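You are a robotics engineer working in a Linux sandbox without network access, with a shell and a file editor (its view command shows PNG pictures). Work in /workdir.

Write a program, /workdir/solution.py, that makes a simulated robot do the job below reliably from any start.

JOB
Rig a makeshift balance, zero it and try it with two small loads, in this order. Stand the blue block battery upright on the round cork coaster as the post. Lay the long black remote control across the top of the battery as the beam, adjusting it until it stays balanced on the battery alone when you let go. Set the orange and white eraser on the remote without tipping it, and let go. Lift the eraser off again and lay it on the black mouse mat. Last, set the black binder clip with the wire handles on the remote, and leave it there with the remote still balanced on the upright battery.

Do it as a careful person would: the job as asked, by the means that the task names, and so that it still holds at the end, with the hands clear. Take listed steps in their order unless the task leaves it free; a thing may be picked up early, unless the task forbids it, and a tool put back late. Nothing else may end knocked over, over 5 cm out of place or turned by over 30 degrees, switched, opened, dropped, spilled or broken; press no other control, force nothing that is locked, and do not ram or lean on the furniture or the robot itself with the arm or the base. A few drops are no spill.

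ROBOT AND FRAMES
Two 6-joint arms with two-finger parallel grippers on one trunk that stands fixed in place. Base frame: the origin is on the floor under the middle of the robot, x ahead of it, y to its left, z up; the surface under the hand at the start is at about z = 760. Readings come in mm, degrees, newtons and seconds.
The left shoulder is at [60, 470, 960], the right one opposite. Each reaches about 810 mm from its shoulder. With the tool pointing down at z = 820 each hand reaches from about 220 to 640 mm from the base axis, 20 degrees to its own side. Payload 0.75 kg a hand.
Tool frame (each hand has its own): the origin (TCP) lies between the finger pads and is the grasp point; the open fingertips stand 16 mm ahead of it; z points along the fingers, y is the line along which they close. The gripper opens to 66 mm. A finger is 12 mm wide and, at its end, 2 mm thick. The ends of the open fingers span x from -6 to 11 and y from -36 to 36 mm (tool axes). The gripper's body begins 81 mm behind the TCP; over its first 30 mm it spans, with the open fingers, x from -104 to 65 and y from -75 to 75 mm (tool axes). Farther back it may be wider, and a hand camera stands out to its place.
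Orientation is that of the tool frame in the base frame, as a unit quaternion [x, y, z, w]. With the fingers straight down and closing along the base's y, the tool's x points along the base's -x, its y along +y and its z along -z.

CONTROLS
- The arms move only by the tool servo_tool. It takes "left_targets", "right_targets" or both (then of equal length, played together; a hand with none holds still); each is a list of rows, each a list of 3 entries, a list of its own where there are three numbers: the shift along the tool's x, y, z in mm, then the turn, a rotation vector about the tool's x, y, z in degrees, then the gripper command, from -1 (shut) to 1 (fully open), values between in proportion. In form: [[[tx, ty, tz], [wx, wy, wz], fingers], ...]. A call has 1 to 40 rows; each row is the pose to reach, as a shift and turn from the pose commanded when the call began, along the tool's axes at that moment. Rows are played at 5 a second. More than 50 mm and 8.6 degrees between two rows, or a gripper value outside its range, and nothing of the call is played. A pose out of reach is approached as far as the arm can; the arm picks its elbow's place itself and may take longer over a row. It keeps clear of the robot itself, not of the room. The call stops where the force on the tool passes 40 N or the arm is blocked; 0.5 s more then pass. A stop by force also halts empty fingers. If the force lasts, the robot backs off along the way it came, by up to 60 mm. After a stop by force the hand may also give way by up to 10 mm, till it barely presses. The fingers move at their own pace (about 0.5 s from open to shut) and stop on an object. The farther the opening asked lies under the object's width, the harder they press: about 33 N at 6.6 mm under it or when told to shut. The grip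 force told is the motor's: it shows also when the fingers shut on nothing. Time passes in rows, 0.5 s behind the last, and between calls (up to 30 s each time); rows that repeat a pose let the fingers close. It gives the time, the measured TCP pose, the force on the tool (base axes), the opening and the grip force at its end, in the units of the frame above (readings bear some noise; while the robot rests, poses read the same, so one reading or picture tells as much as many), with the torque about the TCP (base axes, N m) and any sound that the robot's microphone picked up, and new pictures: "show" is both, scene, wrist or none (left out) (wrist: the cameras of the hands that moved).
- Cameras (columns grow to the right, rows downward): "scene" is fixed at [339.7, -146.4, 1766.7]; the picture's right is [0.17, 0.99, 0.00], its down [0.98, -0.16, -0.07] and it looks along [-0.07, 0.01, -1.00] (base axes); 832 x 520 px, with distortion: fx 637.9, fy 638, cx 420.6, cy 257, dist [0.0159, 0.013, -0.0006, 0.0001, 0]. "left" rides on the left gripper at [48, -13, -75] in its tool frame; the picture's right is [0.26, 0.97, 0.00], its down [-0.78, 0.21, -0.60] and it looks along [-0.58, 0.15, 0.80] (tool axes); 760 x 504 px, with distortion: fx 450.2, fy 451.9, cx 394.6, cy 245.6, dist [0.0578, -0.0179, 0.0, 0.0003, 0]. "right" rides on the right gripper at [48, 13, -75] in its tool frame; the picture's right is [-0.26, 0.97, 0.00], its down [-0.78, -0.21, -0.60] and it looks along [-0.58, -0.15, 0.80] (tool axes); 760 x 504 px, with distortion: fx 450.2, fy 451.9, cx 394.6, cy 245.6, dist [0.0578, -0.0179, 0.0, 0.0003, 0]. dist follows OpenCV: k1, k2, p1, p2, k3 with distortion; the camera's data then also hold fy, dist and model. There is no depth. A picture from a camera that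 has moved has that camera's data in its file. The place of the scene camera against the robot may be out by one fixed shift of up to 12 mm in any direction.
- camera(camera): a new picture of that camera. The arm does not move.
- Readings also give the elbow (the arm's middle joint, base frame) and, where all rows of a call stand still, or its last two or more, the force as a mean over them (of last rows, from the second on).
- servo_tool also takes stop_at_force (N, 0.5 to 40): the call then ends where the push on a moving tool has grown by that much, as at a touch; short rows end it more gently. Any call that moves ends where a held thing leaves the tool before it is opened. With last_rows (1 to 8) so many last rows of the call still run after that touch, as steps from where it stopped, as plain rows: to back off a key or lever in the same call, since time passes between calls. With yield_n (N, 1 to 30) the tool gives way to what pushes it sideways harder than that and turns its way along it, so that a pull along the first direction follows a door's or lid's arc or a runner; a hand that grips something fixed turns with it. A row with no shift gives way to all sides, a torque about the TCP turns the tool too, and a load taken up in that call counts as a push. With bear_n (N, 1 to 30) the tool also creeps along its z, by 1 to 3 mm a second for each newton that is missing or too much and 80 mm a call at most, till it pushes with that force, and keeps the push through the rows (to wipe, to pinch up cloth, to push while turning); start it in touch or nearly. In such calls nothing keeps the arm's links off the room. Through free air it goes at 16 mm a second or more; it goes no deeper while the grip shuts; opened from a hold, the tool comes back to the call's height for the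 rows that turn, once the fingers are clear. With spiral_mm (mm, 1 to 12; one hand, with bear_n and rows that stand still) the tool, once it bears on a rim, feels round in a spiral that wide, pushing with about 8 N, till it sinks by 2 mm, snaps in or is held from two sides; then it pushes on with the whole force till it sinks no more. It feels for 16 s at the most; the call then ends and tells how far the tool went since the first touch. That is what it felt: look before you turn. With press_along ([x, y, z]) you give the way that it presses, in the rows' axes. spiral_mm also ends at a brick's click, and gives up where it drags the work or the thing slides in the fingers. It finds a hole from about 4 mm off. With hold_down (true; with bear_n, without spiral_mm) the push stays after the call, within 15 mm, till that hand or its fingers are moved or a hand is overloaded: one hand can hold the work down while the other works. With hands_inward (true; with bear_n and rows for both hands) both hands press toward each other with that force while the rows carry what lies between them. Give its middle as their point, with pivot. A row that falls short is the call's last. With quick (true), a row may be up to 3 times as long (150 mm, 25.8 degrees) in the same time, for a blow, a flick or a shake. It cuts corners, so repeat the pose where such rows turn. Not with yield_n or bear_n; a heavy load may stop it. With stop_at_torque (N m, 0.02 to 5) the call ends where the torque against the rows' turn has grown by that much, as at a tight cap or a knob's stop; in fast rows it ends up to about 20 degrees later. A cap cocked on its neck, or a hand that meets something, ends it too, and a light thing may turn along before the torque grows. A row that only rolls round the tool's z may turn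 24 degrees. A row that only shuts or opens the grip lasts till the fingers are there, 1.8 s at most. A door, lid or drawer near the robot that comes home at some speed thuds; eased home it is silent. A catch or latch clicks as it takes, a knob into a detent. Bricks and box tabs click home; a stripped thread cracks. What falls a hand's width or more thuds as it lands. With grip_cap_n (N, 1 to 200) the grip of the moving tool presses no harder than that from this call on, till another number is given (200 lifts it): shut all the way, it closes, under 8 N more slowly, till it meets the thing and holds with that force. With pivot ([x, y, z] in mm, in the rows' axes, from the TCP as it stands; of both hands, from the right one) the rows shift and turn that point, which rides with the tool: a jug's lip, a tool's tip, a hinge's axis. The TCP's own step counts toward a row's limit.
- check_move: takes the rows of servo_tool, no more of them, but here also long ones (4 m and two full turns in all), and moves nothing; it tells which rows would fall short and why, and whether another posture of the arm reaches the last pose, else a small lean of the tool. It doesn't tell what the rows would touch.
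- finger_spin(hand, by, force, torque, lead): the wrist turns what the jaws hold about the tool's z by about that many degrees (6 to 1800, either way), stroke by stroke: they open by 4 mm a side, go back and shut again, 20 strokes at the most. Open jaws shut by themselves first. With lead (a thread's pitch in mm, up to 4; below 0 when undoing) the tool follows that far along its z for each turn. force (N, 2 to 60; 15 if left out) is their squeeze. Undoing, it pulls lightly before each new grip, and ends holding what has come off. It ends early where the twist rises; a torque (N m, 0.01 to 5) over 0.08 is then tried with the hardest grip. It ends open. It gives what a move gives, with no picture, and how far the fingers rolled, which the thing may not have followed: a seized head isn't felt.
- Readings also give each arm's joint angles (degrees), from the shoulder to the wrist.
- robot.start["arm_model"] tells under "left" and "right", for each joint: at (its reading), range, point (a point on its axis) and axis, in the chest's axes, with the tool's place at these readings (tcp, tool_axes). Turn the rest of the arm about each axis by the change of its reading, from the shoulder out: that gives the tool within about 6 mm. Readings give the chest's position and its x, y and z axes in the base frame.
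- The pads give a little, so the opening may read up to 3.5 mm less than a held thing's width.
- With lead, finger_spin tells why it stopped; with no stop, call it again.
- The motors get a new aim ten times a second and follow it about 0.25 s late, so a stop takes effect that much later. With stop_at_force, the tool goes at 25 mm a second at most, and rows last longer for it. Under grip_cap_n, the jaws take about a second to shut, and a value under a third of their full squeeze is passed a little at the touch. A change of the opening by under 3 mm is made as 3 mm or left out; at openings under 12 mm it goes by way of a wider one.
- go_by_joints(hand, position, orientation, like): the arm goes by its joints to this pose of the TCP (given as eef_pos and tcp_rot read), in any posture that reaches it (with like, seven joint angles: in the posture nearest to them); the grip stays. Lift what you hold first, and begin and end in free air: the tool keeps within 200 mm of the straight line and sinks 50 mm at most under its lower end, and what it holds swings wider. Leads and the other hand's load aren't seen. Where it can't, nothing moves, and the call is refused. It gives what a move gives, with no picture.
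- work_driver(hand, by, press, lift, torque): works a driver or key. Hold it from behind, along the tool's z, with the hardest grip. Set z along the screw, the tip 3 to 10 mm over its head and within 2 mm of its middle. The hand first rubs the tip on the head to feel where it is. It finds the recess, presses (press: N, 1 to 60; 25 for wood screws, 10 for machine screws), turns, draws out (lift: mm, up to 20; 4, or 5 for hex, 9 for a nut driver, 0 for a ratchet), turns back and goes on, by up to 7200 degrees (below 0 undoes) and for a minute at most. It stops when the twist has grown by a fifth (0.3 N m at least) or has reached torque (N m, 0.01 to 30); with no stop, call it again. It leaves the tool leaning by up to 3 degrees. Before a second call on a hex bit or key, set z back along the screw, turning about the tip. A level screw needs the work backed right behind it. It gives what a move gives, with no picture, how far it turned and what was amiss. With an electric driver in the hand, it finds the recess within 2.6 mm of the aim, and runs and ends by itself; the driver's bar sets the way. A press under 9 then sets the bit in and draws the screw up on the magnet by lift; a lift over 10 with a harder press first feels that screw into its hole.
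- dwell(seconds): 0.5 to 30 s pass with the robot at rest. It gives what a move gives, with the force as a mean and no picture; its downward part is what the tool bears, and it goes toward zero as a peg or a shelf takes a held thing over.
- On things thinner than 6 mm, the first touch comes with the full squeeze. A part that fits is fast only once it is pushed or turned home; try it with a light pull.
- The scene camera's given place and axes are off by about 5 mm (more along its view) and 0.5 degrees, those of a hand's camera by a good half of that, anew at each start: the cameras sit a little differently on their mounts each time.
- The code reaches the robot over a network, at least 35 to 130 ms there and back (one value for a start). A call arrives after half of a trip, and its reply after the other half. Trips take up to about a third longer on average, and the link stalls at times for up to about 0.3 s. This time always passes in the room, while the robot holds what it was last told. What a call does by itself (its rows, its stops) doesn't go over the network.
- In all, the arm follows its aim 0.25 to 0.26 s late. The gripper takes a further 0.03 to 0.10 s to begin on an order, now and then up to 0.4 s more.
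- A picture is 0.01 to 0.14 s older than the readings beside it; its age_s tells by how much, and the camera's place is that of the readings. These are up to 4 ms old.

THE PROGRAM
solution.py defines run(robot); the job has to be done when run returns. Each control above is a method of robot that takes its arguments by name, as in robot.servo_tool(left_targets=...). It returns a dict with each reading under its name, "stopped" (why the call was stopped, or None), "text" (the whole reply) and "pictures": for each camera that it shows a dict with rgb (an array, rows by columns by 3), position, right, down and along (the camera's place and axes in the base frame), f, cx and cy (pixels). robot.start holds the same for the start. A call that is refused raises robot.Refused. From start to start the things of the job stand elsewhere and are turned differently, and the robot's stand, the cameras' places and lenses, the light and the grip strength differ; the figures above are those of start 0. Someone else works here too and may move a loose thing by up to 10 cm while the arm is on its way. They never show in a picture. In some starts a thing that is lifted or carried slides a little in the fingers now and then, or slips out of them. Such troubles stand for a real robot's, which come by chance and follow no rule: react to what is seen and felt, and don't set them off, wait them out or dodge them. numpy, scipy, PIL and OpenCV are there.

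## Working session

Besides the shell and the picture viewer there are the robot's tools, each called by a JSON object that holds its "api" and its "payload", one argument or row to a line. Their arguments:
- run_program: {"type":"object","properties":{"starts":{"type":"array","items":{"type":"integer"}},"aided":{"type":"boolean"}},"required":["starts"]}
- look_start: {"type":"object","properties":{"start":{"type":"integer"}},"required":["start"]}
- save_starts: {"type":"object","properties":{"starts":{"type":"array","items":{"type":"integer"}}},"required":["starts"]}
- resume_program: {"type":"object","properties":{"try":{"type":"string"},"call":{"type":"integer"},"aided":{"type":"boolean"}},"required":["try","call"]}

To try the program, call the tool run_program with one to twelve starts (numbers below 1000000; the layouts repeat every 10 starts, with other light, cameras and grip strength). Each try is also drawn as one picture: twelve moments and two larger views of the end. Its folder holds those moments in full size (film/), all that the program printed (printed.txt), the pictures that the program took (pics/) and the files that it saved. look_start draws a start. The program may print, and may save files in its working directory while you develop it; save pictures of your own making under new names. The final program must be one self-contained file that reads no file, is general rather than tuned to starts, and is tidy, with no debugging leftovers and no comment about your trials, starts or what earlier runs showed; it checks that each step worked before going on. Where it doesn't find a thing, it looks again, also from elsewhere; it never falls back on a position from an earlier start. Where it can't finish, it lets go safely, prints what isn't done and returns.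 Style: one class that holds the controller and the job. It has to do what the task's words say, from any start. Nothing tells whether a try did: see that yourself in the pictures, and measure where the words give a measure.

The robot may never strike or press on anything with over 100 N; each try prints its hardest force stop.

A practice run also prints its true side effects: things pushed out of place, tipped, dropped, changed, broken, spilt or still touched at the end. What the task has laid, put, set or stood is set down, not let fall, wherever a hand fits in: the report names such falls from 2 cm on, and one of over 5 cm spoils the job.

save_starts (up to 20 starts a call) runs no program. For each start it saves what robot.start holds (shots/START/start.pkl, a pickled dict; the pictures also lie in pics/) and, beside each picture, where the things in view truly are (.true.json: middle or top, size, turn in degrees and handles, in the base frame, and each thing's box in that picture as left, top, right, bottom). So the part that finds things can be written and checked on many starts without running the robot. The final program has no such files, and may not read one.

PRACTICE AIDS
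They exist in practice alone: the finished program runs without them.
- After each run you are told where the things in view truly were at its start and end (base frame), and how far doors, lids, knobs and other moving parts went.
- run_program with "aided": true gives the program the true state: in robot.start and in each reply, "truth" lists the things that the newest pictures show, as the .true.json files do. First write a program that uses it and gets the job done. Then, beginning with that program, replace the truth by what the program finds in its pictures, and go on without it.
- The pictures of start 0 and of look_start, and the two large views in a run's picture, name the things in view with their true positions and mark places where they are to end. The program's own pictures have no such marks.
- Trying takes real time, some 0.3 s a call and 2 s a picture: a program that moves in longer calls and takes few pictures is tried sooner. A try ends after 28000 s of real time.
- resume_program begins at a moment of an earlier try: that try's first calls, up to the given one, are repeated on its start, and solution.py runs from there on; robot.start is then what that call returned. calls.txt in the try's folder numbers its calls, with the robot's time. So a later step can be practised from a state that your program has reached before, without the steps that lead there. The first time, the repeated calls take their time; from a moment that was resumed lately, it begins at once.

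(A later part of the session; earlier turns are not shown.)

```bash
cd /workdir && ls && ls src dev runs && wc -l src/*.py dev/harness.py && cat dev/mk.sh && cat src/p1_helpers.py src/p1b_const.py
```

```text
__pycache__
dev
pics
runs
shots
solution.py
src
start0
dev:
base.py
base2.py
base3.py
clipgeo.py
crops.py
e1.py
e2.py
e3.py
e4.py
e5.py
e6.py
e7.py
e8.py
e9.py
errfit.py
ev.sh
fing.py
gt.py
harness.py
idplot.py
idstat.py
idstat2.py
kin.py
lag.py
lay.py
load.py
maxim.py
mk.sh
mkres.py
mont.py
noise.py
off.py
ortho.py
shapefit.py
src_v1
src_v2
t1.py
t_clip.py
t_confirm.py
t_er.py
t_er2.py
t_er3.py
t_f.py
t_find.py
t_lean.py
t_off.py
t_post.py
t_s.py
t_scene.py
t_survey.py
t_z.py
vis0.py

runs:
002_start0
003_start5
004_start0
004_start7
005_start0
006_start0
006_start13
006_start7
007_start0
008_start0
009_start0
010_start0
011_start0
012_start0
013_start1
013_start2
013_start3
013_start4
013_start5
013_start6
014_start5
014_start7
014_start8
014_start9
015_start100
015_start101
015_start102
015_start103
015_start104
015_start105
015_start106
015_start107
015_start108
015_start109
016_start111
016_start112
016_start113
016_start114
016_start117
016_start118
017_start111
017_start112
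017_start113
017_start114
018_start0

src:
p1_helpers.py
p1b_const.py
p2_ctl.py
p3_move.py
p4_job.py
  427 src/p1_helpers.py
   58 src/p1b_const.py
  173 src/p2_ctl.py
  144 src/p3_move.py
  334 src/p4_job.py
  122 dev/harness.py
 1258 total
#!/bin/bash
cd /workdir; cat $(ls src/p[0-9]*.py | LC_ALL=C sort) dev/harness.py > solution.py; python3 -m py_compile solution.py && wc -l solution.py
"""Rig a balance from a battery and a remote control, and try it with two loads.

Lengths are in mm and angles in degrees. Poses are 4 x 4 matrices. A thing's frame lies in
the middle of its underside, with z up and y along the way the fingers close on it. A hand's
frame lies between the fingertips, with x the way its camera looks and z up the fingers.
"""
from itertools import product
from types import SimpleNamespace as Record

import cv2
import numpy as np
from numpy.linalg import inv, norm
from scipy.ndimage import gaussian_filter1d
from scipy.spatial import ConvexHull
from scipy.spatial.transform import Rotation

RAD = np.pi / 180


# ---------------------------------------------------------------- poses

def frame(shift=(0, 0, 0), turn=(0, 0, 0)):
    pose = np.eye(4)
    pose[:3, :3] = cv2.Rodrigues(np.array(turn, float) * RAD)[0]
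    pose[:3, 3] = shift
    return pose


def small(change):
    """The pose that six numbers (shift, turn) stand for."""
    return frame(change[:3], change[3:])


def numbers(pose):
    return np.r_[pose[:3, 3], Rotation.from_matrix(pose[:3, :3]).as_rotvec(degrees=True)]


def from_axes(position, axes):
    pose = frame(position)
    left, _, right = np.linalg.svd(np.array(axes, float).T)
    pose[:3, :3] = left @ right
    return pose


def facing(position, heading, lean=0):
    """An upright pose with x along the heading; a lean tips a hand's fingers that way."""
    return frame(position, (0, 0, heading)) @ frame(turn=(0, -lean, 0))


def both_ways(pose):
    return [pose, pose @ frame(turn=(0, 0, 180))]


def all_ways(position):
    return [facing(position, heading) for heading in range(0, 360, 30)]


def raised(pose, height, back=0):
    return frame(place(facing((0, 0, 0), heading_of(pose)), (-back, 0, height))) @ pose


def heading_of(pose):
    return np.arctan2(-pose[0, 1], pose[1, 1]) / RAD


def tilt_of(pose):
    return np.arccos(np.clip(pose[2, 2], -1, 1)) / RAD


def wrap(angle, period=360):
    return (angle + period / 2) % period - period / 2


def place(pose, points):
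    return np.asarray(points, float) @ pose[:3, :3].T + pose[:3, 3]


def adjoint(pose):
    """Turns small motions given in the pose's own axes into motions about the origin."""
    turn = pose[:3, :3]
    return np.block([[turn, np.cross(pose[:3, 3], turn.T).T * RAD], [np.zeros((3, 3)), turn]])


def unit(vectors):
    return vectors / (norm(vectors, axis=-1, keepdims=True) + 1e-12)


# ---------------------------------------------------------------- shapes

BRIGHT, DARK, BLUE, RED = (1, 0, 0), (-1, 0, 0), (-1, 0, 1), (1, -1.5, 0)
UP, DOWN = np.array([0, 0, 1.]), np.array([0, 0, -1.])


def edge_rows(start, end, one_side, other_side, spacing):
    """Samples of an edge: point, direction and the normals of the faces on both sides."""
    start, end = np.array(start, float), np.array(end, float)
    count = max(1, round(norm(end - start) / spacing))
    return [(start + (end - start) * (k + 0.5) / count, unit(end - start), one_side, other_side)
            for k in range(count)]


def edge_set(rows, colour, rounding=0, width=0):
    """Edges with this colour on their inner side (None: any step), or wires of this width."""
    return Record(rows=np.array(rows), colour=colour, rounding=rounding, width=width)


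def block(size, corner, rounding, spacing, colour):
    """The edges of a block with round upright corners and rounded edges."""
    radius = corner - rounding
    steps = np.linspace(0, 90, int(2 * np.sqrt(radius)) + 1)
    ring = [(sx * (size[0] / 2 - corner) + radius * np.cos((90 * k + step) * RAD),
             sy * (size[1] / 2 - corner) + radius * np.sin((90 * k + step) * RAD))
            for k, (sx, sy) in enumerate([(1, 1), (-1, 1), (-1, -1), (1, -1)]) for step in steps]
    corners = np.array([(x, y, z) for x, y in ring for z in (rounding, size[2] - rounding)])
    hull, rows = ConvexHull(corners), []
    faces = hull.equations[:, :3]
    for one, others in enumerate(hull.neighbors):
        for k, other in enumerate(others):
            if other > one and faces[one] @ faces[other] < 0.99999:
                ends = corners[np.delete(hull.simplices[one], k)]
                rows += edge_rows(*ends, faces[one], faces[other], spacing)
    return edge_set(rows, colour, rounding)


def mirrored_rows(half, face=UP):
    """Samples of a line and of its mirror image, which show from the side that face points to."""
    lines = [np.array(half, float) * (1, side, 1) for side in (-1, 1)]
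    return [row for line in lines for ends in zip(line, line[1:]) for row in edge_rows(*ends, face, DOWN, 1.2)]


def finger_lines(gap):
    """Each finger's outline as its camera sees it: near edge, tip and far edge."""
    return [np.array([(-15.5, side * (gap / 2 + 21), 50), (-5.2, side * gap / 2, 0),
                      (5.2, side * gap / 2, 0), (21.8, side * (gap / 2 + 4), 50)]) for side in (-1, 1)]


def finger_edges(gap):
    rows = [row for line in finger_lines(gap) for start, end in zip(line, line[1:])
            for row in edge_rows(start, end, (start + end) / 2 - line.mean(axis=0), np.zeros(3), 1)]
    return edge_set(rows, DARK)


def kind(name, size, edges, **more):
    """What is known of a thing in one posture.

    period: the turn after which it looks the same; labels: white print on its top;
    spots: points that have the colour tint, or round which the mat is bare;
    enough: the share of its points that a picture has to bear out;
    top: its full height; room: how far from its middle another thing may stand on it;
    grip: how high it is held; force: how hard; upright: if it has toppled, its usual frame.
    """
    points = np.vstack([each.rows[:, 0] + side * each.rounding for each in edges for side in (-1, 1)])
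    usual = dict(top=size[2], period=180, labels=[], tint=None, spots=[], enough=0.55, upright=None)
    return Record(name=name, size=np.array(size), edges=edges, box=(points.min(axis=0), points.max(axis=0)),
                  **{**usual, **more})


def block_kind(name, size, outline, more_edges=(), **more):
    return kind(name, size, [block(size, *outline), *more_edges], **more)


def toppled_battery(width, height):
    return block_kind('battery', (45.2, width, height), (2, 2, 1.2, BLUE), tint=BLUE, spots=[(0, 0, height / 2)],
                      enough=0.7, grip=height / 2 - 3, force=12, upright=frame((-22.6, 0, height / 2), (0, 90, 0)))


def eraser(width, height):
    """The eraser, whose orange sleeve leaves one end bare."""
    sleeve = [row for x in (-8.5, 29.2) for row in
              edge_rows((x, 2 - width / 2, height), (x, width / 2 - 2, height), (x, 0, 0), np.zeros(3), width / 25)]
    return block_kind('eraser', (62, width, height), (1.6, 1.6, 1.5, None), [edge_set(sleeve, RED)], period=360,
                      tint=RED, spots=[(0, 0, height), (22, 0, height)], enough=0.6, grip=height / 2 - 1.5, force=7)


MAT = block_kind('mouse mat', (274, 320, 3), (22, 0, 5, DARK), room=(100, 125))
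COASTER = block_kind('coaster', (100, 100, 6), (50, 0.4, 2.5, BRIGHT), period=1, enough=0.45, room=(24, 24))
BATTERY = block_kind('battery', (17.7, 26.6, 45.2), (2.8, 2, 1.2, BLUE), tint=BLUE, spots=[(0, 0, 23)],
                     enough=0.7, top=48.5, room=(8, 13), grip=26, force=12)
REMOTE = block_kind('remote control', (175, 45.7, 15.7), (14, 5, 3, DARK), period=360, tint=RED, spots=[(70, 12, 17)],
                    labels=[(3.5 + 16.8 * column, 12.2 * row, 17.4) for column in range(-2, 4) for row in (-1, 0, 1)
                            if column or not row],
                    top=17.4, room=(80, 18), grip=6.5, force=18)
CLIP = kind('binder clip', (22, 32.6, 14.5),
            [edge_set(mirrored_rows([(-8.8, 0, 14.5), (-8.8, 16.3, 14.5), (6.6, 16.3, 12.9), (6.6, 0, 12.9)])
                      + mirrored_rows([(-8.8, 16.3, 14.5), (-11.2, 16.3, 0), (-11.2, 0, 0)], (-1, 0, 0)), None),
             edge_set(mirrored_rows([(11.7, 9.4, 5.8), (14.1, 5.3, 5.6), (36.9, 6.6, 3), (40.1, 4.5, 2.7),
                                     (41, 0, 2.6)]), None, width=1.3)],
            spots=[(x, side * y, 3) for x, y in ((-22, 10), (-5, 27), (10, 25), (22, 16), (36, 15), (49, 5))
                   for side in (-1, 1)],
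            period=360, enough=0.43, grip=5.5, force=10)

# Each thing's postures, the usual one first.
POSTURES = [[MAT], [COASTER], [BATTERY, toppled_battery(26.6, 17.7), toppled_battery(17.7, 26.6)], [REMOTE],
            [eraser(22.3, 12), eraser(12, 22.3)], [CLIP]]


def distances(points, pose, box):
    """How far points lie from a box, which is given by its lowest and highest corner."""
    local = place(inv(pose), points)
    return norm(local - np.clip(local, *box), axis=-1)


def top_of(thing):
    return place(thing.pose, (0, 0, thing.top))


def rests_on(thing, support):
    offset = place(inv(support.pose), thing.pose[:3, 3]) - (0, 0, support.top)
    return (abs(offset) < (*support.room, 4)).all() and tilt_of(thing.pose) < 15 and thing.upright is None


def hand_balls(hand, gap):
    """The centres and radii of balls that fill a hand, from the fingertips to the body."""
    fingers = [(x, gap / 2 + y, z, radius) for x, y, z, radius in
               ((0, 2, 4, 5), (1, 5, 18, 10), (3, 10, 45, 19), (5, 12, 75, 25))]
    body = [(-44, 13, 89, 20), (-30, 45, 120, 30), (20, 45, 120, 30), (88, 20, 115, 30)]
    balls = np.array([(x, side * y, z, radius) for x, y, z, radius in fingers + body for side in (-1, 1)])
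    return place(hand, balls[:, :3]), balls[:, 3]


def clearance(balls, pose, box):
    """How near the balls come to a box on their way down."""
    centres, radii = balls
    return min(min(distances(centres + height * UP, pose, box) - radii) for height in (0, 25, 50))


# ---------------------------------------------------------------- pictures

def project(view, points):
    """Pixels of points that are given in the camera's own axes."""
    x, y = (points[..., k] / np.maximum(points[..., 2], 1) for k in (0, 1))
    k1, k2, p1, p2, k3 = view.distortion
    r2 = np.minimum(x * x + y * y, 2)
    swell = 1 + r2 * (k1 + r2 * (k2 + r2 * k3))
    return np.stack([x * swell + 2 * p1 * x * y + p2 * (r2 + 2 * x * x),
                     y * swell + 2 * p2 * x * y + p1 * (r2 + 2 * y * y)], -1) * view.focal + view.centre


def sample(image, pixels):
    grid = pixels.astype(np.float32).reshape(len(pixels), -1, 2)
    return cv2.remap(image, grid, None, cv2.INTER_LINEAR).reshape(pixels.shape[:-1] + image.shape[2:])


def all_free(image):
    return np.pad(np.ones(np.subtract(image.shape[:2], 4), np.float32), 2)


def without(view, pixels):
    """The view with the patch that these pixels span marked as hidden."""
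    patch = cv2.fillConvexPoly(np.zeros_like(view.free), cv2.convexHull(np.int32(pixels)), 1)
    return Record(**dict(vars(view), free=view.free * (1 - cv2.dilate(patch, np.ones((9, 9))))))


def in_sight(view, pixels):
    return sample(view.free, pixels) > 0.99


def silhouette(edges, eye):
    """The points of the edges that show from the eye, and their outward normals."""
    points, along, one, other = edges.rows.transpose(1, 0, 2)
    sight = eye - points
    shows = (one * sight).sum(1) * (other * sight).sum(1) <= 0
    normals = unit(np.cross(along, sight))
    normals *= np.where((normals * (one + other)).sum(1) < 0, -1, 1)[:, None]
    return (points + edges.rounding * normals)[shows], normals[shows]


def motion_slopes(points, slopes):
    return np.c_[slopes, np.cross(points, slopes) * RAD]


NO_MATCH = (np.zeros(0), np.zeros((0, 6)), 0)

# How far a fit may shift and turn a thing that lies level or leans on something,
# and one that is fast, slides or pivots in the fingers.
LYING, LEANING = (6, 6, 0.2, 0.05, 0.05, 12), (6, 6, 8, 12, 8, 8)
FAST, SLIDING, PIVOTING = (0.4, 0.3, 0.4, 0.2, 0.3, 0.3), (5, 0.3, 5, 0.2, 0.3, 0.3), (5, 0.3, 5, 0.2, 10, 0.3)


def match_edges(view, edges, pose, reach):
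    """Looks for edges within reach pixels of where the pose puts them.

    Gives the misses in pixels, how they change with the pose, and the number of points in sight.
    """
    eye = inv(pose) @ view.pose
    points, normals = silhouette(edges, eye[:3, 3])
    local = place(inv(eye), points)
    pixels = project(view, local)
    if not len(points) or not (seen := (local[:, 2] > 30) & in_sight(view, pixels)).any():
        return NO_MATCH
    points, normals, scale = points[seen], normals[seen], view.focal[0] / local[seen, 2]
    across = normals @ eye[:3, :2]
    steps = np.arange(-reach - 3, reach + 3.1, 0.5)
    outward = unit(across)[:, None]
    lines = pixels[seen, None] + steps[:, None] * outward
    strips = sum(sample(view.rgb, lines + k * outward[..., ::-1] * (1, -1)) for k in (-1, 0, 1)) / 3
    blur = max(2, 0.8 * edges.width * scale.mean())
    if edges.width:
        strength = norm(gaussian_filter1d(strips, blur, axis=1, order=2, mode='nearest'), axis=2) * blur ** 2 / 1.7
    else:
        fall = -2 * gaussian_filter1d(strips, blur, axis=1, order=1, mode='nearest')
        strength = fall @ np.array(edges.colour) if edges.colour else 1.7 * norm(fall, axis=2)
    strength *= in_sight(view, lines + 3 * outward) & in_sight(view, lines - 3 * outward)
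    best = (strength * (1 - 0.5 * (steps / reach) ** 2))[:, 6:-6].argmax(axis=1) + 6
    before, peak, after = (strength[np.arange(len(best)), best + k] for k in (-1, 0, 1))
    found = (peak > 4) & (np.minimum(before, after) > 0) & (before + after < 2 * peak)
    miss = steps[best] + np.clip(0.25 * (after - before) / np.maximum(2 * peak - before - after, 1e-6), -1, 1)
    slopes = normals * (scale / norm(across, axis=1))[:, None]
    return miss[found] * 2 / blur, motion_slopes(points, slopes)[found] * 2 / blur, len(points)


def match_labels(view, labels, pose):
    """Looks for white labels in the picture seen as a plan. Gives what match_edges gives, but in mm."""
    eye, labels = inv(pose) @ view.pose, np.array(labels)
    low, high = labels.min(axis=0) - 10, labels.max(axis=0) + 10
    grid = np.dstack(np.meshgrid(np.arange(low[0], high[0], 0.4), np.arange(low[1], high[1], 0.4), labels[0, 2]))
    pixels = project(view, place(inv(eye), grid))
    ink = cv2.morphologyEx(sample(view.rgb, pixels).min(axis=2), cv2.MORPH_TOPHAT, np.ones((9, 9)))
    ink = cv2.GaussianBlur(ink, (0, 0), 4)
    peaks = grid[(ink == cv2.dilate(ink, np.ones((17, 17)))) & (ink > 2)]
    labels = labels[in_sight(view, project(view, place(inv(eye), labels)))]
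    if not len(peaks) or not len(labels):
        return NO_MATCH[:2] + (6 * len(labels),)
    shifts = peaks[norm(labels[:, None] - peaks, axis=2).argmin(axis=1)] - labels
    sight = unit(labels - eye[:3, 3])
    sideways = unit(np.cross(sight, eye[:3, 0]))
    normals = 1.5 * np.vstack([sideways, np.cross(sight, sideways)] * 3)
    return (normals * np.tile(shifts, (6, 1))).sum(1), motion_slopes(np.tile(labels, (6, 1)), normals), len(normals)


def match(view, thing, pose, reach):
    cues = [match_edges(view, edges, pose, reach) for edges in thing.edges]
    return cues + [match_labels(view, thing.labels, pose)] if thing.labels else cues


def robust_step(miss, slopes, scale, drift, spread):
    """The change of parameters that explains most misses and keeps the drift within its spread."""
    step = np.zeros(len(drift))
    for _ in range(4):
        weighted = slopes.T / (scale ** 2 + (miss - slopes @ step) ** 2)
        step = np.linalg.solve(weighted @ slopes + np.diag(spread ** -2.), weighted @ miss - drift / spread ** 2)
    return step


def share(view, thing, pose):
    """The share of a thing's points that the picture shows where this pose puts them."""
    return np.mean([(abs(miss) < 1.2).sum() / max(count, 40) for miss, _, count in match(view, thing, pose, 4)])


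def fit(view, thing, start, spread, reaches=(12, 7, 4, 3)):
    """Draws a pose onto the picture. Gives the share of points that match, and the pose."""
    pose = start
    for reach in reaches:
        misses, slopes, _ = zip(*match(view, thing, pose, reach))
        drift = numbers(inv(start) @ pose)
        pose = pose @ small(robust_step(np.concatenate(misses), np.vstack(slopes), reach / 5, drift, np.array(spread)))
    return share(view, thing, pose), pose


def best_fit(view, thing, starts, *limits):
    return max((fit(view, thing, start, *limits) for start in starts), key=lambda pair: pair[0])


def refine(view, thing, pose):
    """Fits a thing at rest from a pose that is a few millimetres off."""
    starts = [pose @ frame((shift, 0, 0)) for shift in (0, -3, 3)]
    return best_fit(view, thing, starts, LYING if tilt_of(pose) < 3 else LEANING)


def glint(view, battery, pose):
    """How bright the picture is where a toppled battery in this pose has its terminals."""
    points = [(24.5, y, battery.top / 2 + z) for y in range(-9, 10) for z in (0, 3, 6)]
    return np.percentile(sample(view.rgb, project(view, place(inv(view.pose) @ pose, points)))[:, 0], 90)


def plan_of(view, thing, points, cell):
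    """The picture laid onto a level grid of points, as four layers: the way that its edges
    run (two layers), where a thing's spots could lie, and where its labels could."""
    pixels = project(view, place(inv(view.pose), points))
    blur = 0.4 * cell * view.focal[0] / norm(view.pose[:3, 3] - points.mean(axis=(0, 1)))
    rgb, colour = sample(cv2.GaussianBlur(view.rgb, (0, 0), blur), pixels), thing.edges[0].colour
    valid = cv2.erode(sample(view.free, pixels), np.ones((5, 5))) > 0.99
    shade = cv2.GaussianBlur(rgb @ np.float32(colour or BRIGHT), (0, 0), 0.9 if colour else 0.5)
    rise = (cv2.Sobel(shade, cv2.CV_32F, 0, 1) + 1j * cv2.Sobel(shade, cv2.CV_32F, 1, 0)) * valid
    edges = -rise / np.hypot(abs(rise), 40) if colour else rise ** 2 / (abs(rise) ** 2 + 12 ** 2)
    if thing.tint:
        spots = cv2.dilate(np.clip((rgb @ np.float32(thing.tint) - 10) / 25, 0, 1), np.ones((3, 3)))
    else:
        spots = (1 - abs(edges)) * valid
    ink = cv2.morphologyEx(rgb.min(axis=2), cv2.MORPH_TOPHAT, np.ones((4, 4))) * valid
    ink = cv2.dilate(np.clip(ink / 25, 0, 1), np.ones((3, 3)))
    layers = [edges.real, edges.imag, spots, 3 * (ink - cv2.GaussianBlur(ink, (0, 0), 2.5))]
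    return cv2.GaussianBlur(np.dstack(layers).astype(np.float32), (0, 0), 0.7)


def search(view, thing, centre, radius, tilt=np.eye(4)):
    """For each heading, the pose near centre that best fits the picture seen as a plan.

    Gives pairs of score and pose, the best first.
    """
    level, eye = place(tilt, thing.size * (0, 0, 0.5))[2], view.pose[:3, 3] - centre
    span = max(norm(edges.rows[:, 0, :2], axis=1).max() + edges.rounding for edges in thing.edges)
    cell = max(1.0, np.sqrt(span) / 4.5)
    rim, room = int((1.2 * span + 2 * level * norm(eye[:2]) / eye[2]) / cell) + 4, int(radius / cell)
    axis = np.arange(-rim - room, rim + room + 1) * cell
    plan = plan_of(view, thing, np.dstack(np.meshgrid(axis, axis, level, indexing='ij')) + centre, cell)
    found = []
    for heading in np.arange(0, thing.period, 2 * cell / span / RAD):
        turn = facing((0, 0, 0), heading) @ tilt
        outlines = [silhouette(edges, place(inv(turn), eye)) for edges in thing.edges]
        points, normals = (np.vstack(part) for part in zip(*outlines))
        angles = np.angle(normals @ turn[:2, :3].T @ (1, 1j)) * (1 if thing.edges[0].colour else 2)
        weights = np.c_[np.cos(angles), np.sin(angles), 0 * angles, 0 * angles] / len(points)
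        for layer, marks in ((2, thing.spots), (3, thing.labels)):
            if marks:
                points = np.vstack([points, marks])
                weights = np.vstack([0.7 * weights] + [np.eye(4)[layer] * 0.3 / len(marks)] * len(marks))
        points = place(turn, points)
        points = eye + (points - eye) * ((level - eye[2]) / (points[:, 2] - eye[2]))[:, None]
        cells = np.clip(np.rint(points[:, :2] / cell).astype(int), -rim, rim) + rim
        template = np.zeros((2 * rim + 1, 2 * rim + 1, 4), np.float32)
        np.add.at(template, tuple(cells.T), weights)
        _, score, _, (column, row) = cv2.minMaxLoc(cv2.matchTemplate(plan, template, cv2.TM_CCORR))
        found.append((score, frame(centre + cell * np.array([row - room, column - room, 0])) @ turn))
    return sorted(found, key=lambda pair: -pair[0])




# ---------------------------------------------------------------- the robot and the room

JOINTS = [0, 1, 3, 4, 5, 6]  # the other joint is always at zero
TOOL_TO_HAND = frame((4, 0, 14), (0, 180, 0))
EASY_STRETCH, FULL_STRETCH = 560, 592  # from the shoulder to the wrist

# Friction holds each joint anywhere within a band round its aim: the band's middle and half
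# width, how much of a miss corrects its leading edge, and how much of that the other edge.
BAND_MIDDLE = np.array([0, -0.6, 0.1, 0, -0.25, 0])
BAND_HALF = np.array([0.08, 1.1, 0.25, 0.06, 0.2, 0.04])
BAND_LEARNING = np.array([0.5, 0.8, 0.5, 0.4, 0.4, 0.4])
BAND_SHARING = np.array([1, 0.4, 0.8, 1, 0.9, 1])

# How far the calibration may go: for an arm (joint zeros, base, camera mount),
# for the mat and the coaster, and for one picture's camera.
ARM_SPREAD = np.r_[1.5, 1.5, 1.5, 3, 3, 3, 2, 2, 5, 0.3, 0.3, 0.3, 3, 3, 3, 0.3, 0.3, 0.3]
MARK_SPREAD = np.r_[20, 20, 1e-3, 1e-3, 1e-3, 2]
VIEW_SPREAD = np.r_[0.4, 0.4, 0.4, 0.1, 0.1, 0.1]

DESK = 760
DESK_MIDDLE = np.array([420, 0, DESK])
CRUISE, HOVER = DESK + 125, 18
REST = {'left': facing((270, 310, 990), -35), 'right': facing((170, -230, 990), 50)}

# What else stands on the desk, as boxes in the mat's frame.
COMPUTER = (-96, -600, 0), (400, -188, 600)
KEYBOARD = (-77, 173, 0), (60, 620, 35)
MOUSE = (67, -120, 0), (131, 6, 44)

# The views of the coaster from which an arm is calibrated: swing, lean, distance, shift toward the mat.
SURVEY = [(0, 0, 200, 30), (35, 10, 170, 40), (10, 25, 190, 10), (-25, 15, 170, 30),
          (-10, 0, 130, 20), (20, 5, 130, 40), (0, 30, 230, 40)]

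# A clip's handles reach past the remote's edge, so it is set down a little back and nose first.
CLIP_SEAT = frame((-5, 0, -0.3), (0, 4.5, 0))

STEPS = ['look the desk over', 'stand the battery on the coaster', 'balance the remote on the battery',
         'set the eraser on the remote', 'lay the eraser on the mouse mat', 'set the binder clip on the remote']
TRIES = 22


class BalanceJob:
    """Drives both arms, reads the cameras and does the job.

    A step that goes wrong raises RuntimeError. The hands are then cleared, and the job goes on
    from the first step whose result no longer shows.
    """

    def __init__(self, robot):
        self.robot = robot
        self.arms = self.left, self.right = [self.new_arm(name, robot.start) for name in ('left', 'right')]
        self.things = [Record(**vars(postures[0]), postures=postures, pose=None, support=None, taken_from=[])
                       for postures in POSTURES]
        self.mat, self.coaster, self.battery, self.remote, self.eraser, self.clip = self.things
        self.survey_views = []
        self.calibrated = self.eraser_tried = False
```

```bash
cd /workdir && cat src/p2_ctl.py
```

```text
    # ------------------------------------------------------------ arm model

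    def new_arm(self, name, start):
        model, chest = start['arm_model'][name], np.array(start['chest position'])
        points = np.array(model['point'])[JOINTS] + chest
        arm = Record(name=name, points=points, axes=unit(np.array(model['axis'], float)[JOINTS]),
                     zero=np.array(model['at'])[JOINTS], limits=np.array(model['range'])[JOINTS].T, shoulder=points[1],
                     home=from_axes(model['tcp'] + chest, model['tool_axes']),
                     errors=np.zeros(len(ARM_SPREAD)), opening=66, load=None, hold=None,
                     lead={side: BAND_MIDDLE + side * BAND_HALF for side in (-1, 1)})
        self.take_readings(arm, start)
        arm.command, arm.aim = arm.tool, arm.q
        arm.mount = inv(arm.tool) @ self.camera_as_given(start['pictures'][name])
        arm.fingers = inv(arm.mount) @ TOOL_TO_HAND
        return arm

    def take_readings(self, arm, reply):
        axes = Rotation.from_quat(reply[arm.name + '_tcp_rot']).as_matrix().T
        arm.tool = from_axes(reply[arm.name + '_eef_pos'], axes)
        arm.q = self.solve(arm, arm.tool, np.array(reply[arm.name + '_joint angles'])[JOINTS])
        arm.gap = reply[arm.name + '_finger_gap']
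        if arm.load:
            arm.load.pose = self.hand(arm) @ arm.hold

    @staticmethod
    def chain(arm, q):
        """The tool's pose at these joint angles, and how each joint moves it."""
        pose, motions = np.eye(4), []
        for point, axis, angle in zip(arm.points, arm.axes, q - arm.zero):
            turned = pose[:3, :3] @ axis
            motions.append(np.r_[np.cross(place(pose, point), turned) * RAD, turned])
            pose = pose @ frame(point, axis * angle) @ frame(-point)
        return pose @ arm.home, np.array(motions).T

    def solve(self, arm, tool, q):
        """The joint angles near q that bring the tool to a pose."""
        for _ in range(30):
            pose, motions = self.chain(arm, q)
            miss = numbers(inv(pose) @ tool)
            if norm(miss) < 1e-3:
                break
            slopes = np.linalg.solve(adjoint(pose), motions)
            step = np.linalg.solve(slopes.T @ slopes + 1e-4 * np.eye(6), slopes.T @ miss)
            q = q + step / max(1, abs(step).max() / 15)
        return q

    @staticmethod
    def base_of(arm):
        return frame(arm.shoulder) @ small(arm.errors[6:12]) @ frame(-arm.shoulder)

    def camera_at(self, arm, q):
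        """Where the hand's camera truly is, and how that changes with the arm's errors."""
        tool, motions = self.chain(arm, q + arm.errors[:6])
        camera = self.base_of(arm) @ tool @ arm.mount @ small(arm.errors[12:])
        return camera, np.c_[motions, adjoint(frame(arm.shoulder)), adjoint(camera)]

    def hand(self, arm):
        return self.camera_at(arm, arm.q)[0] @ arm.fingers

    def joints_for(self, arm, hand, near):
        tool = inv(self.base_of(arm)) @ hand @ inv(arm.mount @ small(arm.errors[12:]) @ arm.fingers)
        return self.solve(arm, tool, near + arm.errors[:6]) - arm.errors[:6]

    # ------------------------------------------------------------ pictures

    @staticmethod
    def camera_as_given(picture):
        return from_axes(picture['position'], [picture[axis] for axis in ('right', 'down', 'along')])

    def look(self, arm=None):
        """A new view from a hand's camera, or else from the scene camera."""
        name = arm.name if arm else 'scene'
        return self.view_of(self.robot.camera(camera=name)['pictures'][name], arm)

    def view_of(self, picture, arm):
        rgb = picture['rgb'].astype(np.float32)
        view = Record(rgb=rgb, free=all_free(rgb), arm=arm, pose=self.camera_as_given(picture),
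                      focal=np.array([picture['f'], picture['fy']]), distortion=picture['dist'],
                      centre=np.array([picture['cx'], picture['cy']]))
        if arm:
            view.q, view.pose = arm.q, self.camera_at(arm, arm.q)[0]
            for line in finger_lines(arm.gap):
                near, corner, other, far = project(view, place(arm.fingers, line))
                ends = [tip + 1000 * unit(end - tip) for tip, end in ((corner, near), (other, far))]
                view = without(view, [corner, other, *ends, sum(ends) - corner])
        return view

    # ------------------------------------------------------------ calibration

    def survey(self):
        """Finds the things, and learns where each hand truly is from views of the mat and the coaster."""
        self.survey_views = []
        for arm in (None, self.right, self.left):
            view = self.look(arm)
            _, self.mat.pose = search(view, self.mat, DESK_MIDDLE, 300)[0]
            score, self.coaster.pose = search(view, self.coaster, top_of(self.mat), 180)[0]
            if score > 0.6:
                break
        else:
            raise RuntimeError('the mouse mat and the coaster were not found')
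        self.mat.pose = facing(self.mat.pose[:3, 3], wrap(heading_of(self.mat.pose), 180))
        self.remote.pose = search(view, self.remote, DESK_MIDDLE, 300)[0][1]
        for thing in (self.battery, self.eraser, self.clip):
            thing.pose = search(view, thing, top_of(self.mat), 160)[0][1]
        for arm, side in ((self.left, -1), (self.right, 1)):
            point, views = self.coaster.pose[:3, 3], []
            inward = unit(top_of(self.mat) - point)
            for swing, lean, distance, shift in SURVEY:
                heading = self.outward(arm, point) + side * swing
                self.travel(arm, self.vantage(arm, point + shift * inward, heading, lean, distance))
                views.append(self.look(arm))
                self.add_survey_view(views[-1])
            if sum(view.arm is arm for view in self.survey_views) < 5:
                raise RuntimeError(f'the views of the {arm.name} hand do not agree')
            self.fit_fingers(arm, views)
            self.rest(arm)
        self.calibrated = True

    def add_survey_view(self, view):
        """Calibrates with one more view, and leaves it out again if it does not fit."""
        before = view.arm.errors, self.mat.pose, self.coaster.pose
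        view.slack = np.zeros(6)
        if not any(other.arm is view.arm for other in self.survey_views):
            shift = self.coaster.pose - search(view, self.coaster, self.coaster.pose[:3, 3], 80)[0][1]
            view.slack[:3] = shift[:3, 3] @ view.pose[:3, :3]
        self.survey_views.append(view)
        for reach in (30, 20, 12, 6, 3, 3):
            self.calibrate(reach)
        if min(share(view, mark, mark.pose) for mark in (self.mat, self.coaster)) < 0.4:
            self.survey_views.pop()
            view.arm.errors, self.mat.pose, self.coaster.pose = before

    def calibrate(self, newest_reach):
        """One step of fitting both arms' errors, the mat and the coaster to all survey views."""
        views, marks, size = self.survey_views, (self.mat, self.coaster), len(ARM_SPREAD)
        spread = np.r_[ARM_SPREAD, ARM_SPREAD, MARK_SPREAD, MARK_SPREAD, np.tile(VIEW_SPREAD, len(views))]
        misses, scales, rows = [], [], []
        for index, view in enumerate(views):
            camera, motions = self.camera_at(view.arm, view.q)
            view.pose = camera @ small(view.slack)
            reach = newest_reach if view is views[-1] else 4
            for k, mark in enumerate(marks):
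                miss, slopes, _ = match_edges(view, mark.edges[0], mark.pose, reach)
                by_camera = -slopes @ inv(adjoint(mark.pose))
                row = np.zeros((len(miss), len(spread)))
                row[:, size * (view.arm is self.right):][:, :size] = by_camera @ motions
                row[:, 2 * size + 6 * k:][:, :6] = slopes
                row[:, 2 * size + 12 + 6 * index:][:, :6] = by_camera @ adjoint(view.pose)
                misses.extend(miss)
                scales.extend([reach / 6] * len(miss))
                rows.append(row)
        drift = np.concatenate([arm.errors for arm in self.arms] + [np.zeros(12)] + [view.slack for view in views])
        step = robust_step(np.array(misses), np.vstack(rows), np.array(scales), drift, spread)
        for arm, change in zip(self.arms, step[:2 * size].reshape(2, -1)):
            arm.errors = arm.errors + change
        changes = step[2 * size:].reshape(-1, 6)
        for mark, change in zip(marks, changes):
            mark.pose = mark.pose @ small(change)
        for view, change in zip(views, changes[2:]):
            view.slack = view.slack + change
            view.pose = self.camera_at(view.arm, view.q)[0] @ small(view.slack)

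    @staticmethod
    def fit_fingers(arm, views):
        """Finds the fingers in the camera's frame: they alone stay dark in all its pictures."""
        rgb = np.max([view.rgb for view in views], axis=0)
        view = Record(**dict(vars(views[0]), rgb=rgb, free=all_free(rgb), pose=np.eye(4)))
        fingers = Record(edges=[finger_edges(arm.gap)], labels=[])
        matched, pose = fit(view, fingers, arm.fingers, (4, 4, 4, 0.3, 0.3, 0.3), (35, 25, 15, 8, 4, 3))
        if matched < 0.35:
            raise RuntimeError(f'the {arm.name} fingers were not found')
        arm.fingers = pose
```

```bash
cd /workdir && cat src/p3_move.py
```

```text
    # ------------------------------------------------------------ choosing poses

    @staticmethod
    def outward(arm, position):
        away = position - arm.shoulder
        return np.arctan2(away[1], away[0]) / RAD

    @staticmethod
    def wrist(arm, hand):
        return place(hand @ inv(arm.home @ TOOL_TO_HAND), arm.points[4])

    def stretch(self, arm, hand):
        return norm(self.wrist(arm, hand) - arm.shoulder)

    def strain(self, arm, hand, load=None):
        """Zero for an easy pose of the hand. It grows with a long reach, a twist and things in the way."""
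        balls = centres, radii = hand_balls(hand, load.size[1] + 14 if load else 66)
        forearm = np.linspace(self.wrist(arm, hand), arm.shoulder, 20)
        margins = [EASY_STRETCH - self.stretch(arm, hand),
                   (45 - abs(wrap(heading_of(hand) - self.outward(arm, hand[:3, 3])))) / 4,
                   distances(forearm, self.mat.pose, COMPUTER).min() - 55,
                   clearance(balls, self.mat.pose, COMPUTER) - 20,
                   3 * (min((centres[:, 2] - radii)[4:]) - DESK - 15)]
        margins += [3 * clearance(balls, self.mat.pose, box) for box in (KEYBOARD, MOUSE)]
        margins += [3 * clearance(balls, thing.pose, thing.box) for thing in self.things[2:] if thing is not load]
        return (np.minimum(margins, 0) ** 2).sum()

    def vantage(self, arm, point, heading, lean, distance):
        """An easy pose of the hand, near this heading and lean, from which a point shows between the fingertips."""
        back = frame(distance * unit(inv(arm.fingers)[:3, 3]))
        choices = [(facing(point, heading + swing, lean + more) @ back, abs(swing) + more)
                   for swing, more in product(range(-60, 61, 15), range(0, 46 - lean, 5))]
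        return min(choices, key=lambda choice: self.strain(arm, choice[0]) + choice[1])[0]

    def plan(self, arm, thing, targets):
        """The hand's pose on a thing, and the target for that thing, that strain the arm least."""
        choices = []
        for turn, lean in product((0, 180), range(-45, 46, 3)):
            grip = facing((0, 0, thing.grip), turn, lean)
            cost = abs(lean - 15) + self.strain(arm, thing.pose @ grip, thing)
            choices += [(cost + self.strain(arm, target @ grip, thing), grip, target) for target in targets]
        return min(choices, key=lambda choice: choice[0])[1:]

    # ------------------------------------------------------------ motion

    def play(self, arm, aims, **options):
        """Plays joint aims as rows of the tool."""
        for first in range(0, len(aims), 40):
            part = aims[first:first + 40]
            poses = [self.chain(arm, aim)[0] for aim in part]
            changes = [numbers(inv(arm.command) @ pose).tolist() for pose in poses]
            rows = [[change[:3], change[3:], arm.opening / 33 - 1] for change in changes]
            reply = self.robot.servo_tool(**{arm.name + '_targets': rows}, **options)
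            for each in self.arms:
                self.take_readings(each, reply)
            if reply['stopped'] or 'out of reach' in reply['text']:
                arm.command, arm.aim = arm.tool, arm.q
                raise RuntimeError(reply['stopped'] or f'the {arm.name} arm fell short')
            arm.command, arm.aim = poses[-1], part[-1]

    def way_to(self, arm, goal, pace):
        """Joint angles along the straight line to a pose. The hand turns by way of facing outward."""
        start, outward = self.hand(arm), self.outward(arm, goal[:3, 3])
        shift = (goal - start)[:3, 3]
        swing = wrap(heading_of(goal) - outward) - wrap(heading_of(start) - outward)
        turn = numbers(inv(start) @ frame(turn=(0, 0, -swing)) @ goal)[3:]
        count = int(1.6 * max(norm(shift), 4 * (abs(swing) + norm(turn))) / pace) + 1
        path = [arm.q]
        for part in (1 - np.cos(np.linspace(0, np.pi, count + 1)[1:])) / 2:
            moved = frame(start[:3, 3] + shift * part, (0, 0, swing * part)) @ frame(-start[:3, 3]) @ start
            path.append(self.joints_for(arm, moved @ frame(turn=turn * part), path[-1]))

    def move(self, arm, goal, pace):
        """Goes straight to a pose of the hand.

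        While a joint moves, its aim leads by the edge of its friction band. At the end the aim
        returns to the band's middle, and the miss teaches where that edge lies.
        """
        path = self.way_to(arm, goal, pace)
        if self.stretch(arm, goal) > FULL_STRETCH or (np.clip(path[-1], *arm.limits) != path[-1]).any():
            raise RuntimeError(f'the {arm.name} arm cannot reach that pose')
        moving, rising = np.ptp(path, axis=0) > 0.03, np.diff(path, axis=0) > 0
        leads = np.where(moving, np.where(rising, arm.lead[1], arm.lead[-1]), arm.aim - arm.q)
        middle = (arm.lead[1] + arm.lead[-1]) / 2
        aims = [arm.q + middle + 0.8 * (leads[0] - middle), *(path[1:] + leads)]
        self.play(arm, aims + [aims[-1]] * 2 + [path[-1] + np.where(moving, middle, leads[-1])])
        short = (path[-1] - arm.q) * moving * BAND_LEARNING
        for side in (-1, 1):
            lead = arm.lead[side] + short * np.where(rising[-1] == (side > 0), 1, BAND_SHARING)
            arm.lead[side] = np.clip(lead, BAND_MIDDLE - BAND_HALF - 1, BAND_MIDDLE + BAND_HALF + 1)

    def travel(self, arm, goal):
        """Goes to a pose of the hand: up first and down last, and with an empty hand over all things."""
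        start, pace = self.hand(arm), 10 if arm.load else 22
        height = max(start[2, 3], goal[2, 3]) if arm.load else CRUISE
        if norm((goal - start)[:2, 3]) > 25:
            if start[2, 3] < height - 5:
                self.move(arm, raised(start, height - start[2, 3]), pace)
            if goal[2, 3] < height - 5:
                self.move(arm, raised(goal, height - goal[2, 3]), pace)
        self.move(arm, goal, pace)

    def rest(self, arm):
        arm.opening = 66
        if norm((self.hand(arm) - REST[arm.name])[:3, 3]) > 20:
            self.travel(arm, REST[arm.name])

    def miss(self, arm, goal):
        """How far the hand is from a pose: ahead, sideways and upward."""
        return (self.hand(arm) - goal)[:3, 3] @ facing((0, 0, 0), heading_of(goal))[:3, :3]

    def settle(self, arm, goal, tolerance):
        """Corrects the hand's pose until it is within the tolerance."""
        for _ in range(15):
            if norm(numbers(inv(goal) @ self.hand(arm))[3:]) < 0.7 and (abs(self.miss(arm, goal)) < tolerance).all():
                return
            self.move(arm, goal, 6)
            if norm(self.miss(arm, goal)) > 10:
                raise RuntimeError(f'something holds the {arm.name} hand up')

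    def set_fingers(self, arm, opening, **options):
        arm.opening = opening
        self.play(arm, [arm.aim] * 7, **options)

    def shoulder_way(self, arm):
        """How the fingertips shift for each degree that the shoulder lets the arm down."""
        motion = self.chain(arm, arm.q)[1][:, 1]
        return motion[:3] + np.cross(motion[3:] * RAD, self.hand(arm)[:3, 3])

    def lower_to_touch(self, arm, goal):
        """Lets the shoulder down by a millimetre at a time until the load stands, then eases off."""
        shoulder = np.eye(6)[1]
        aim = arm.aim + shoulder * (arm.q + arm.lead[1] - 0.25 - arm.aim)
        heights = [self.miss(arm, goal)[2]]
        while heights[-1] > -8:
            aim = aim - shoulder / self.shoulder_way(arm)[2]
            self.play(arm, [aim])
            heights.append(self.miss(arm, goal)[2])
            patience = 5 if heights[-1] < 1.2 else 11
            if len(heights) >= patience and heights[-patience] - heights[-1] < 0.7:
                break
        self.play(arm, [aim - 0.9 * shoulder] * 2)
```

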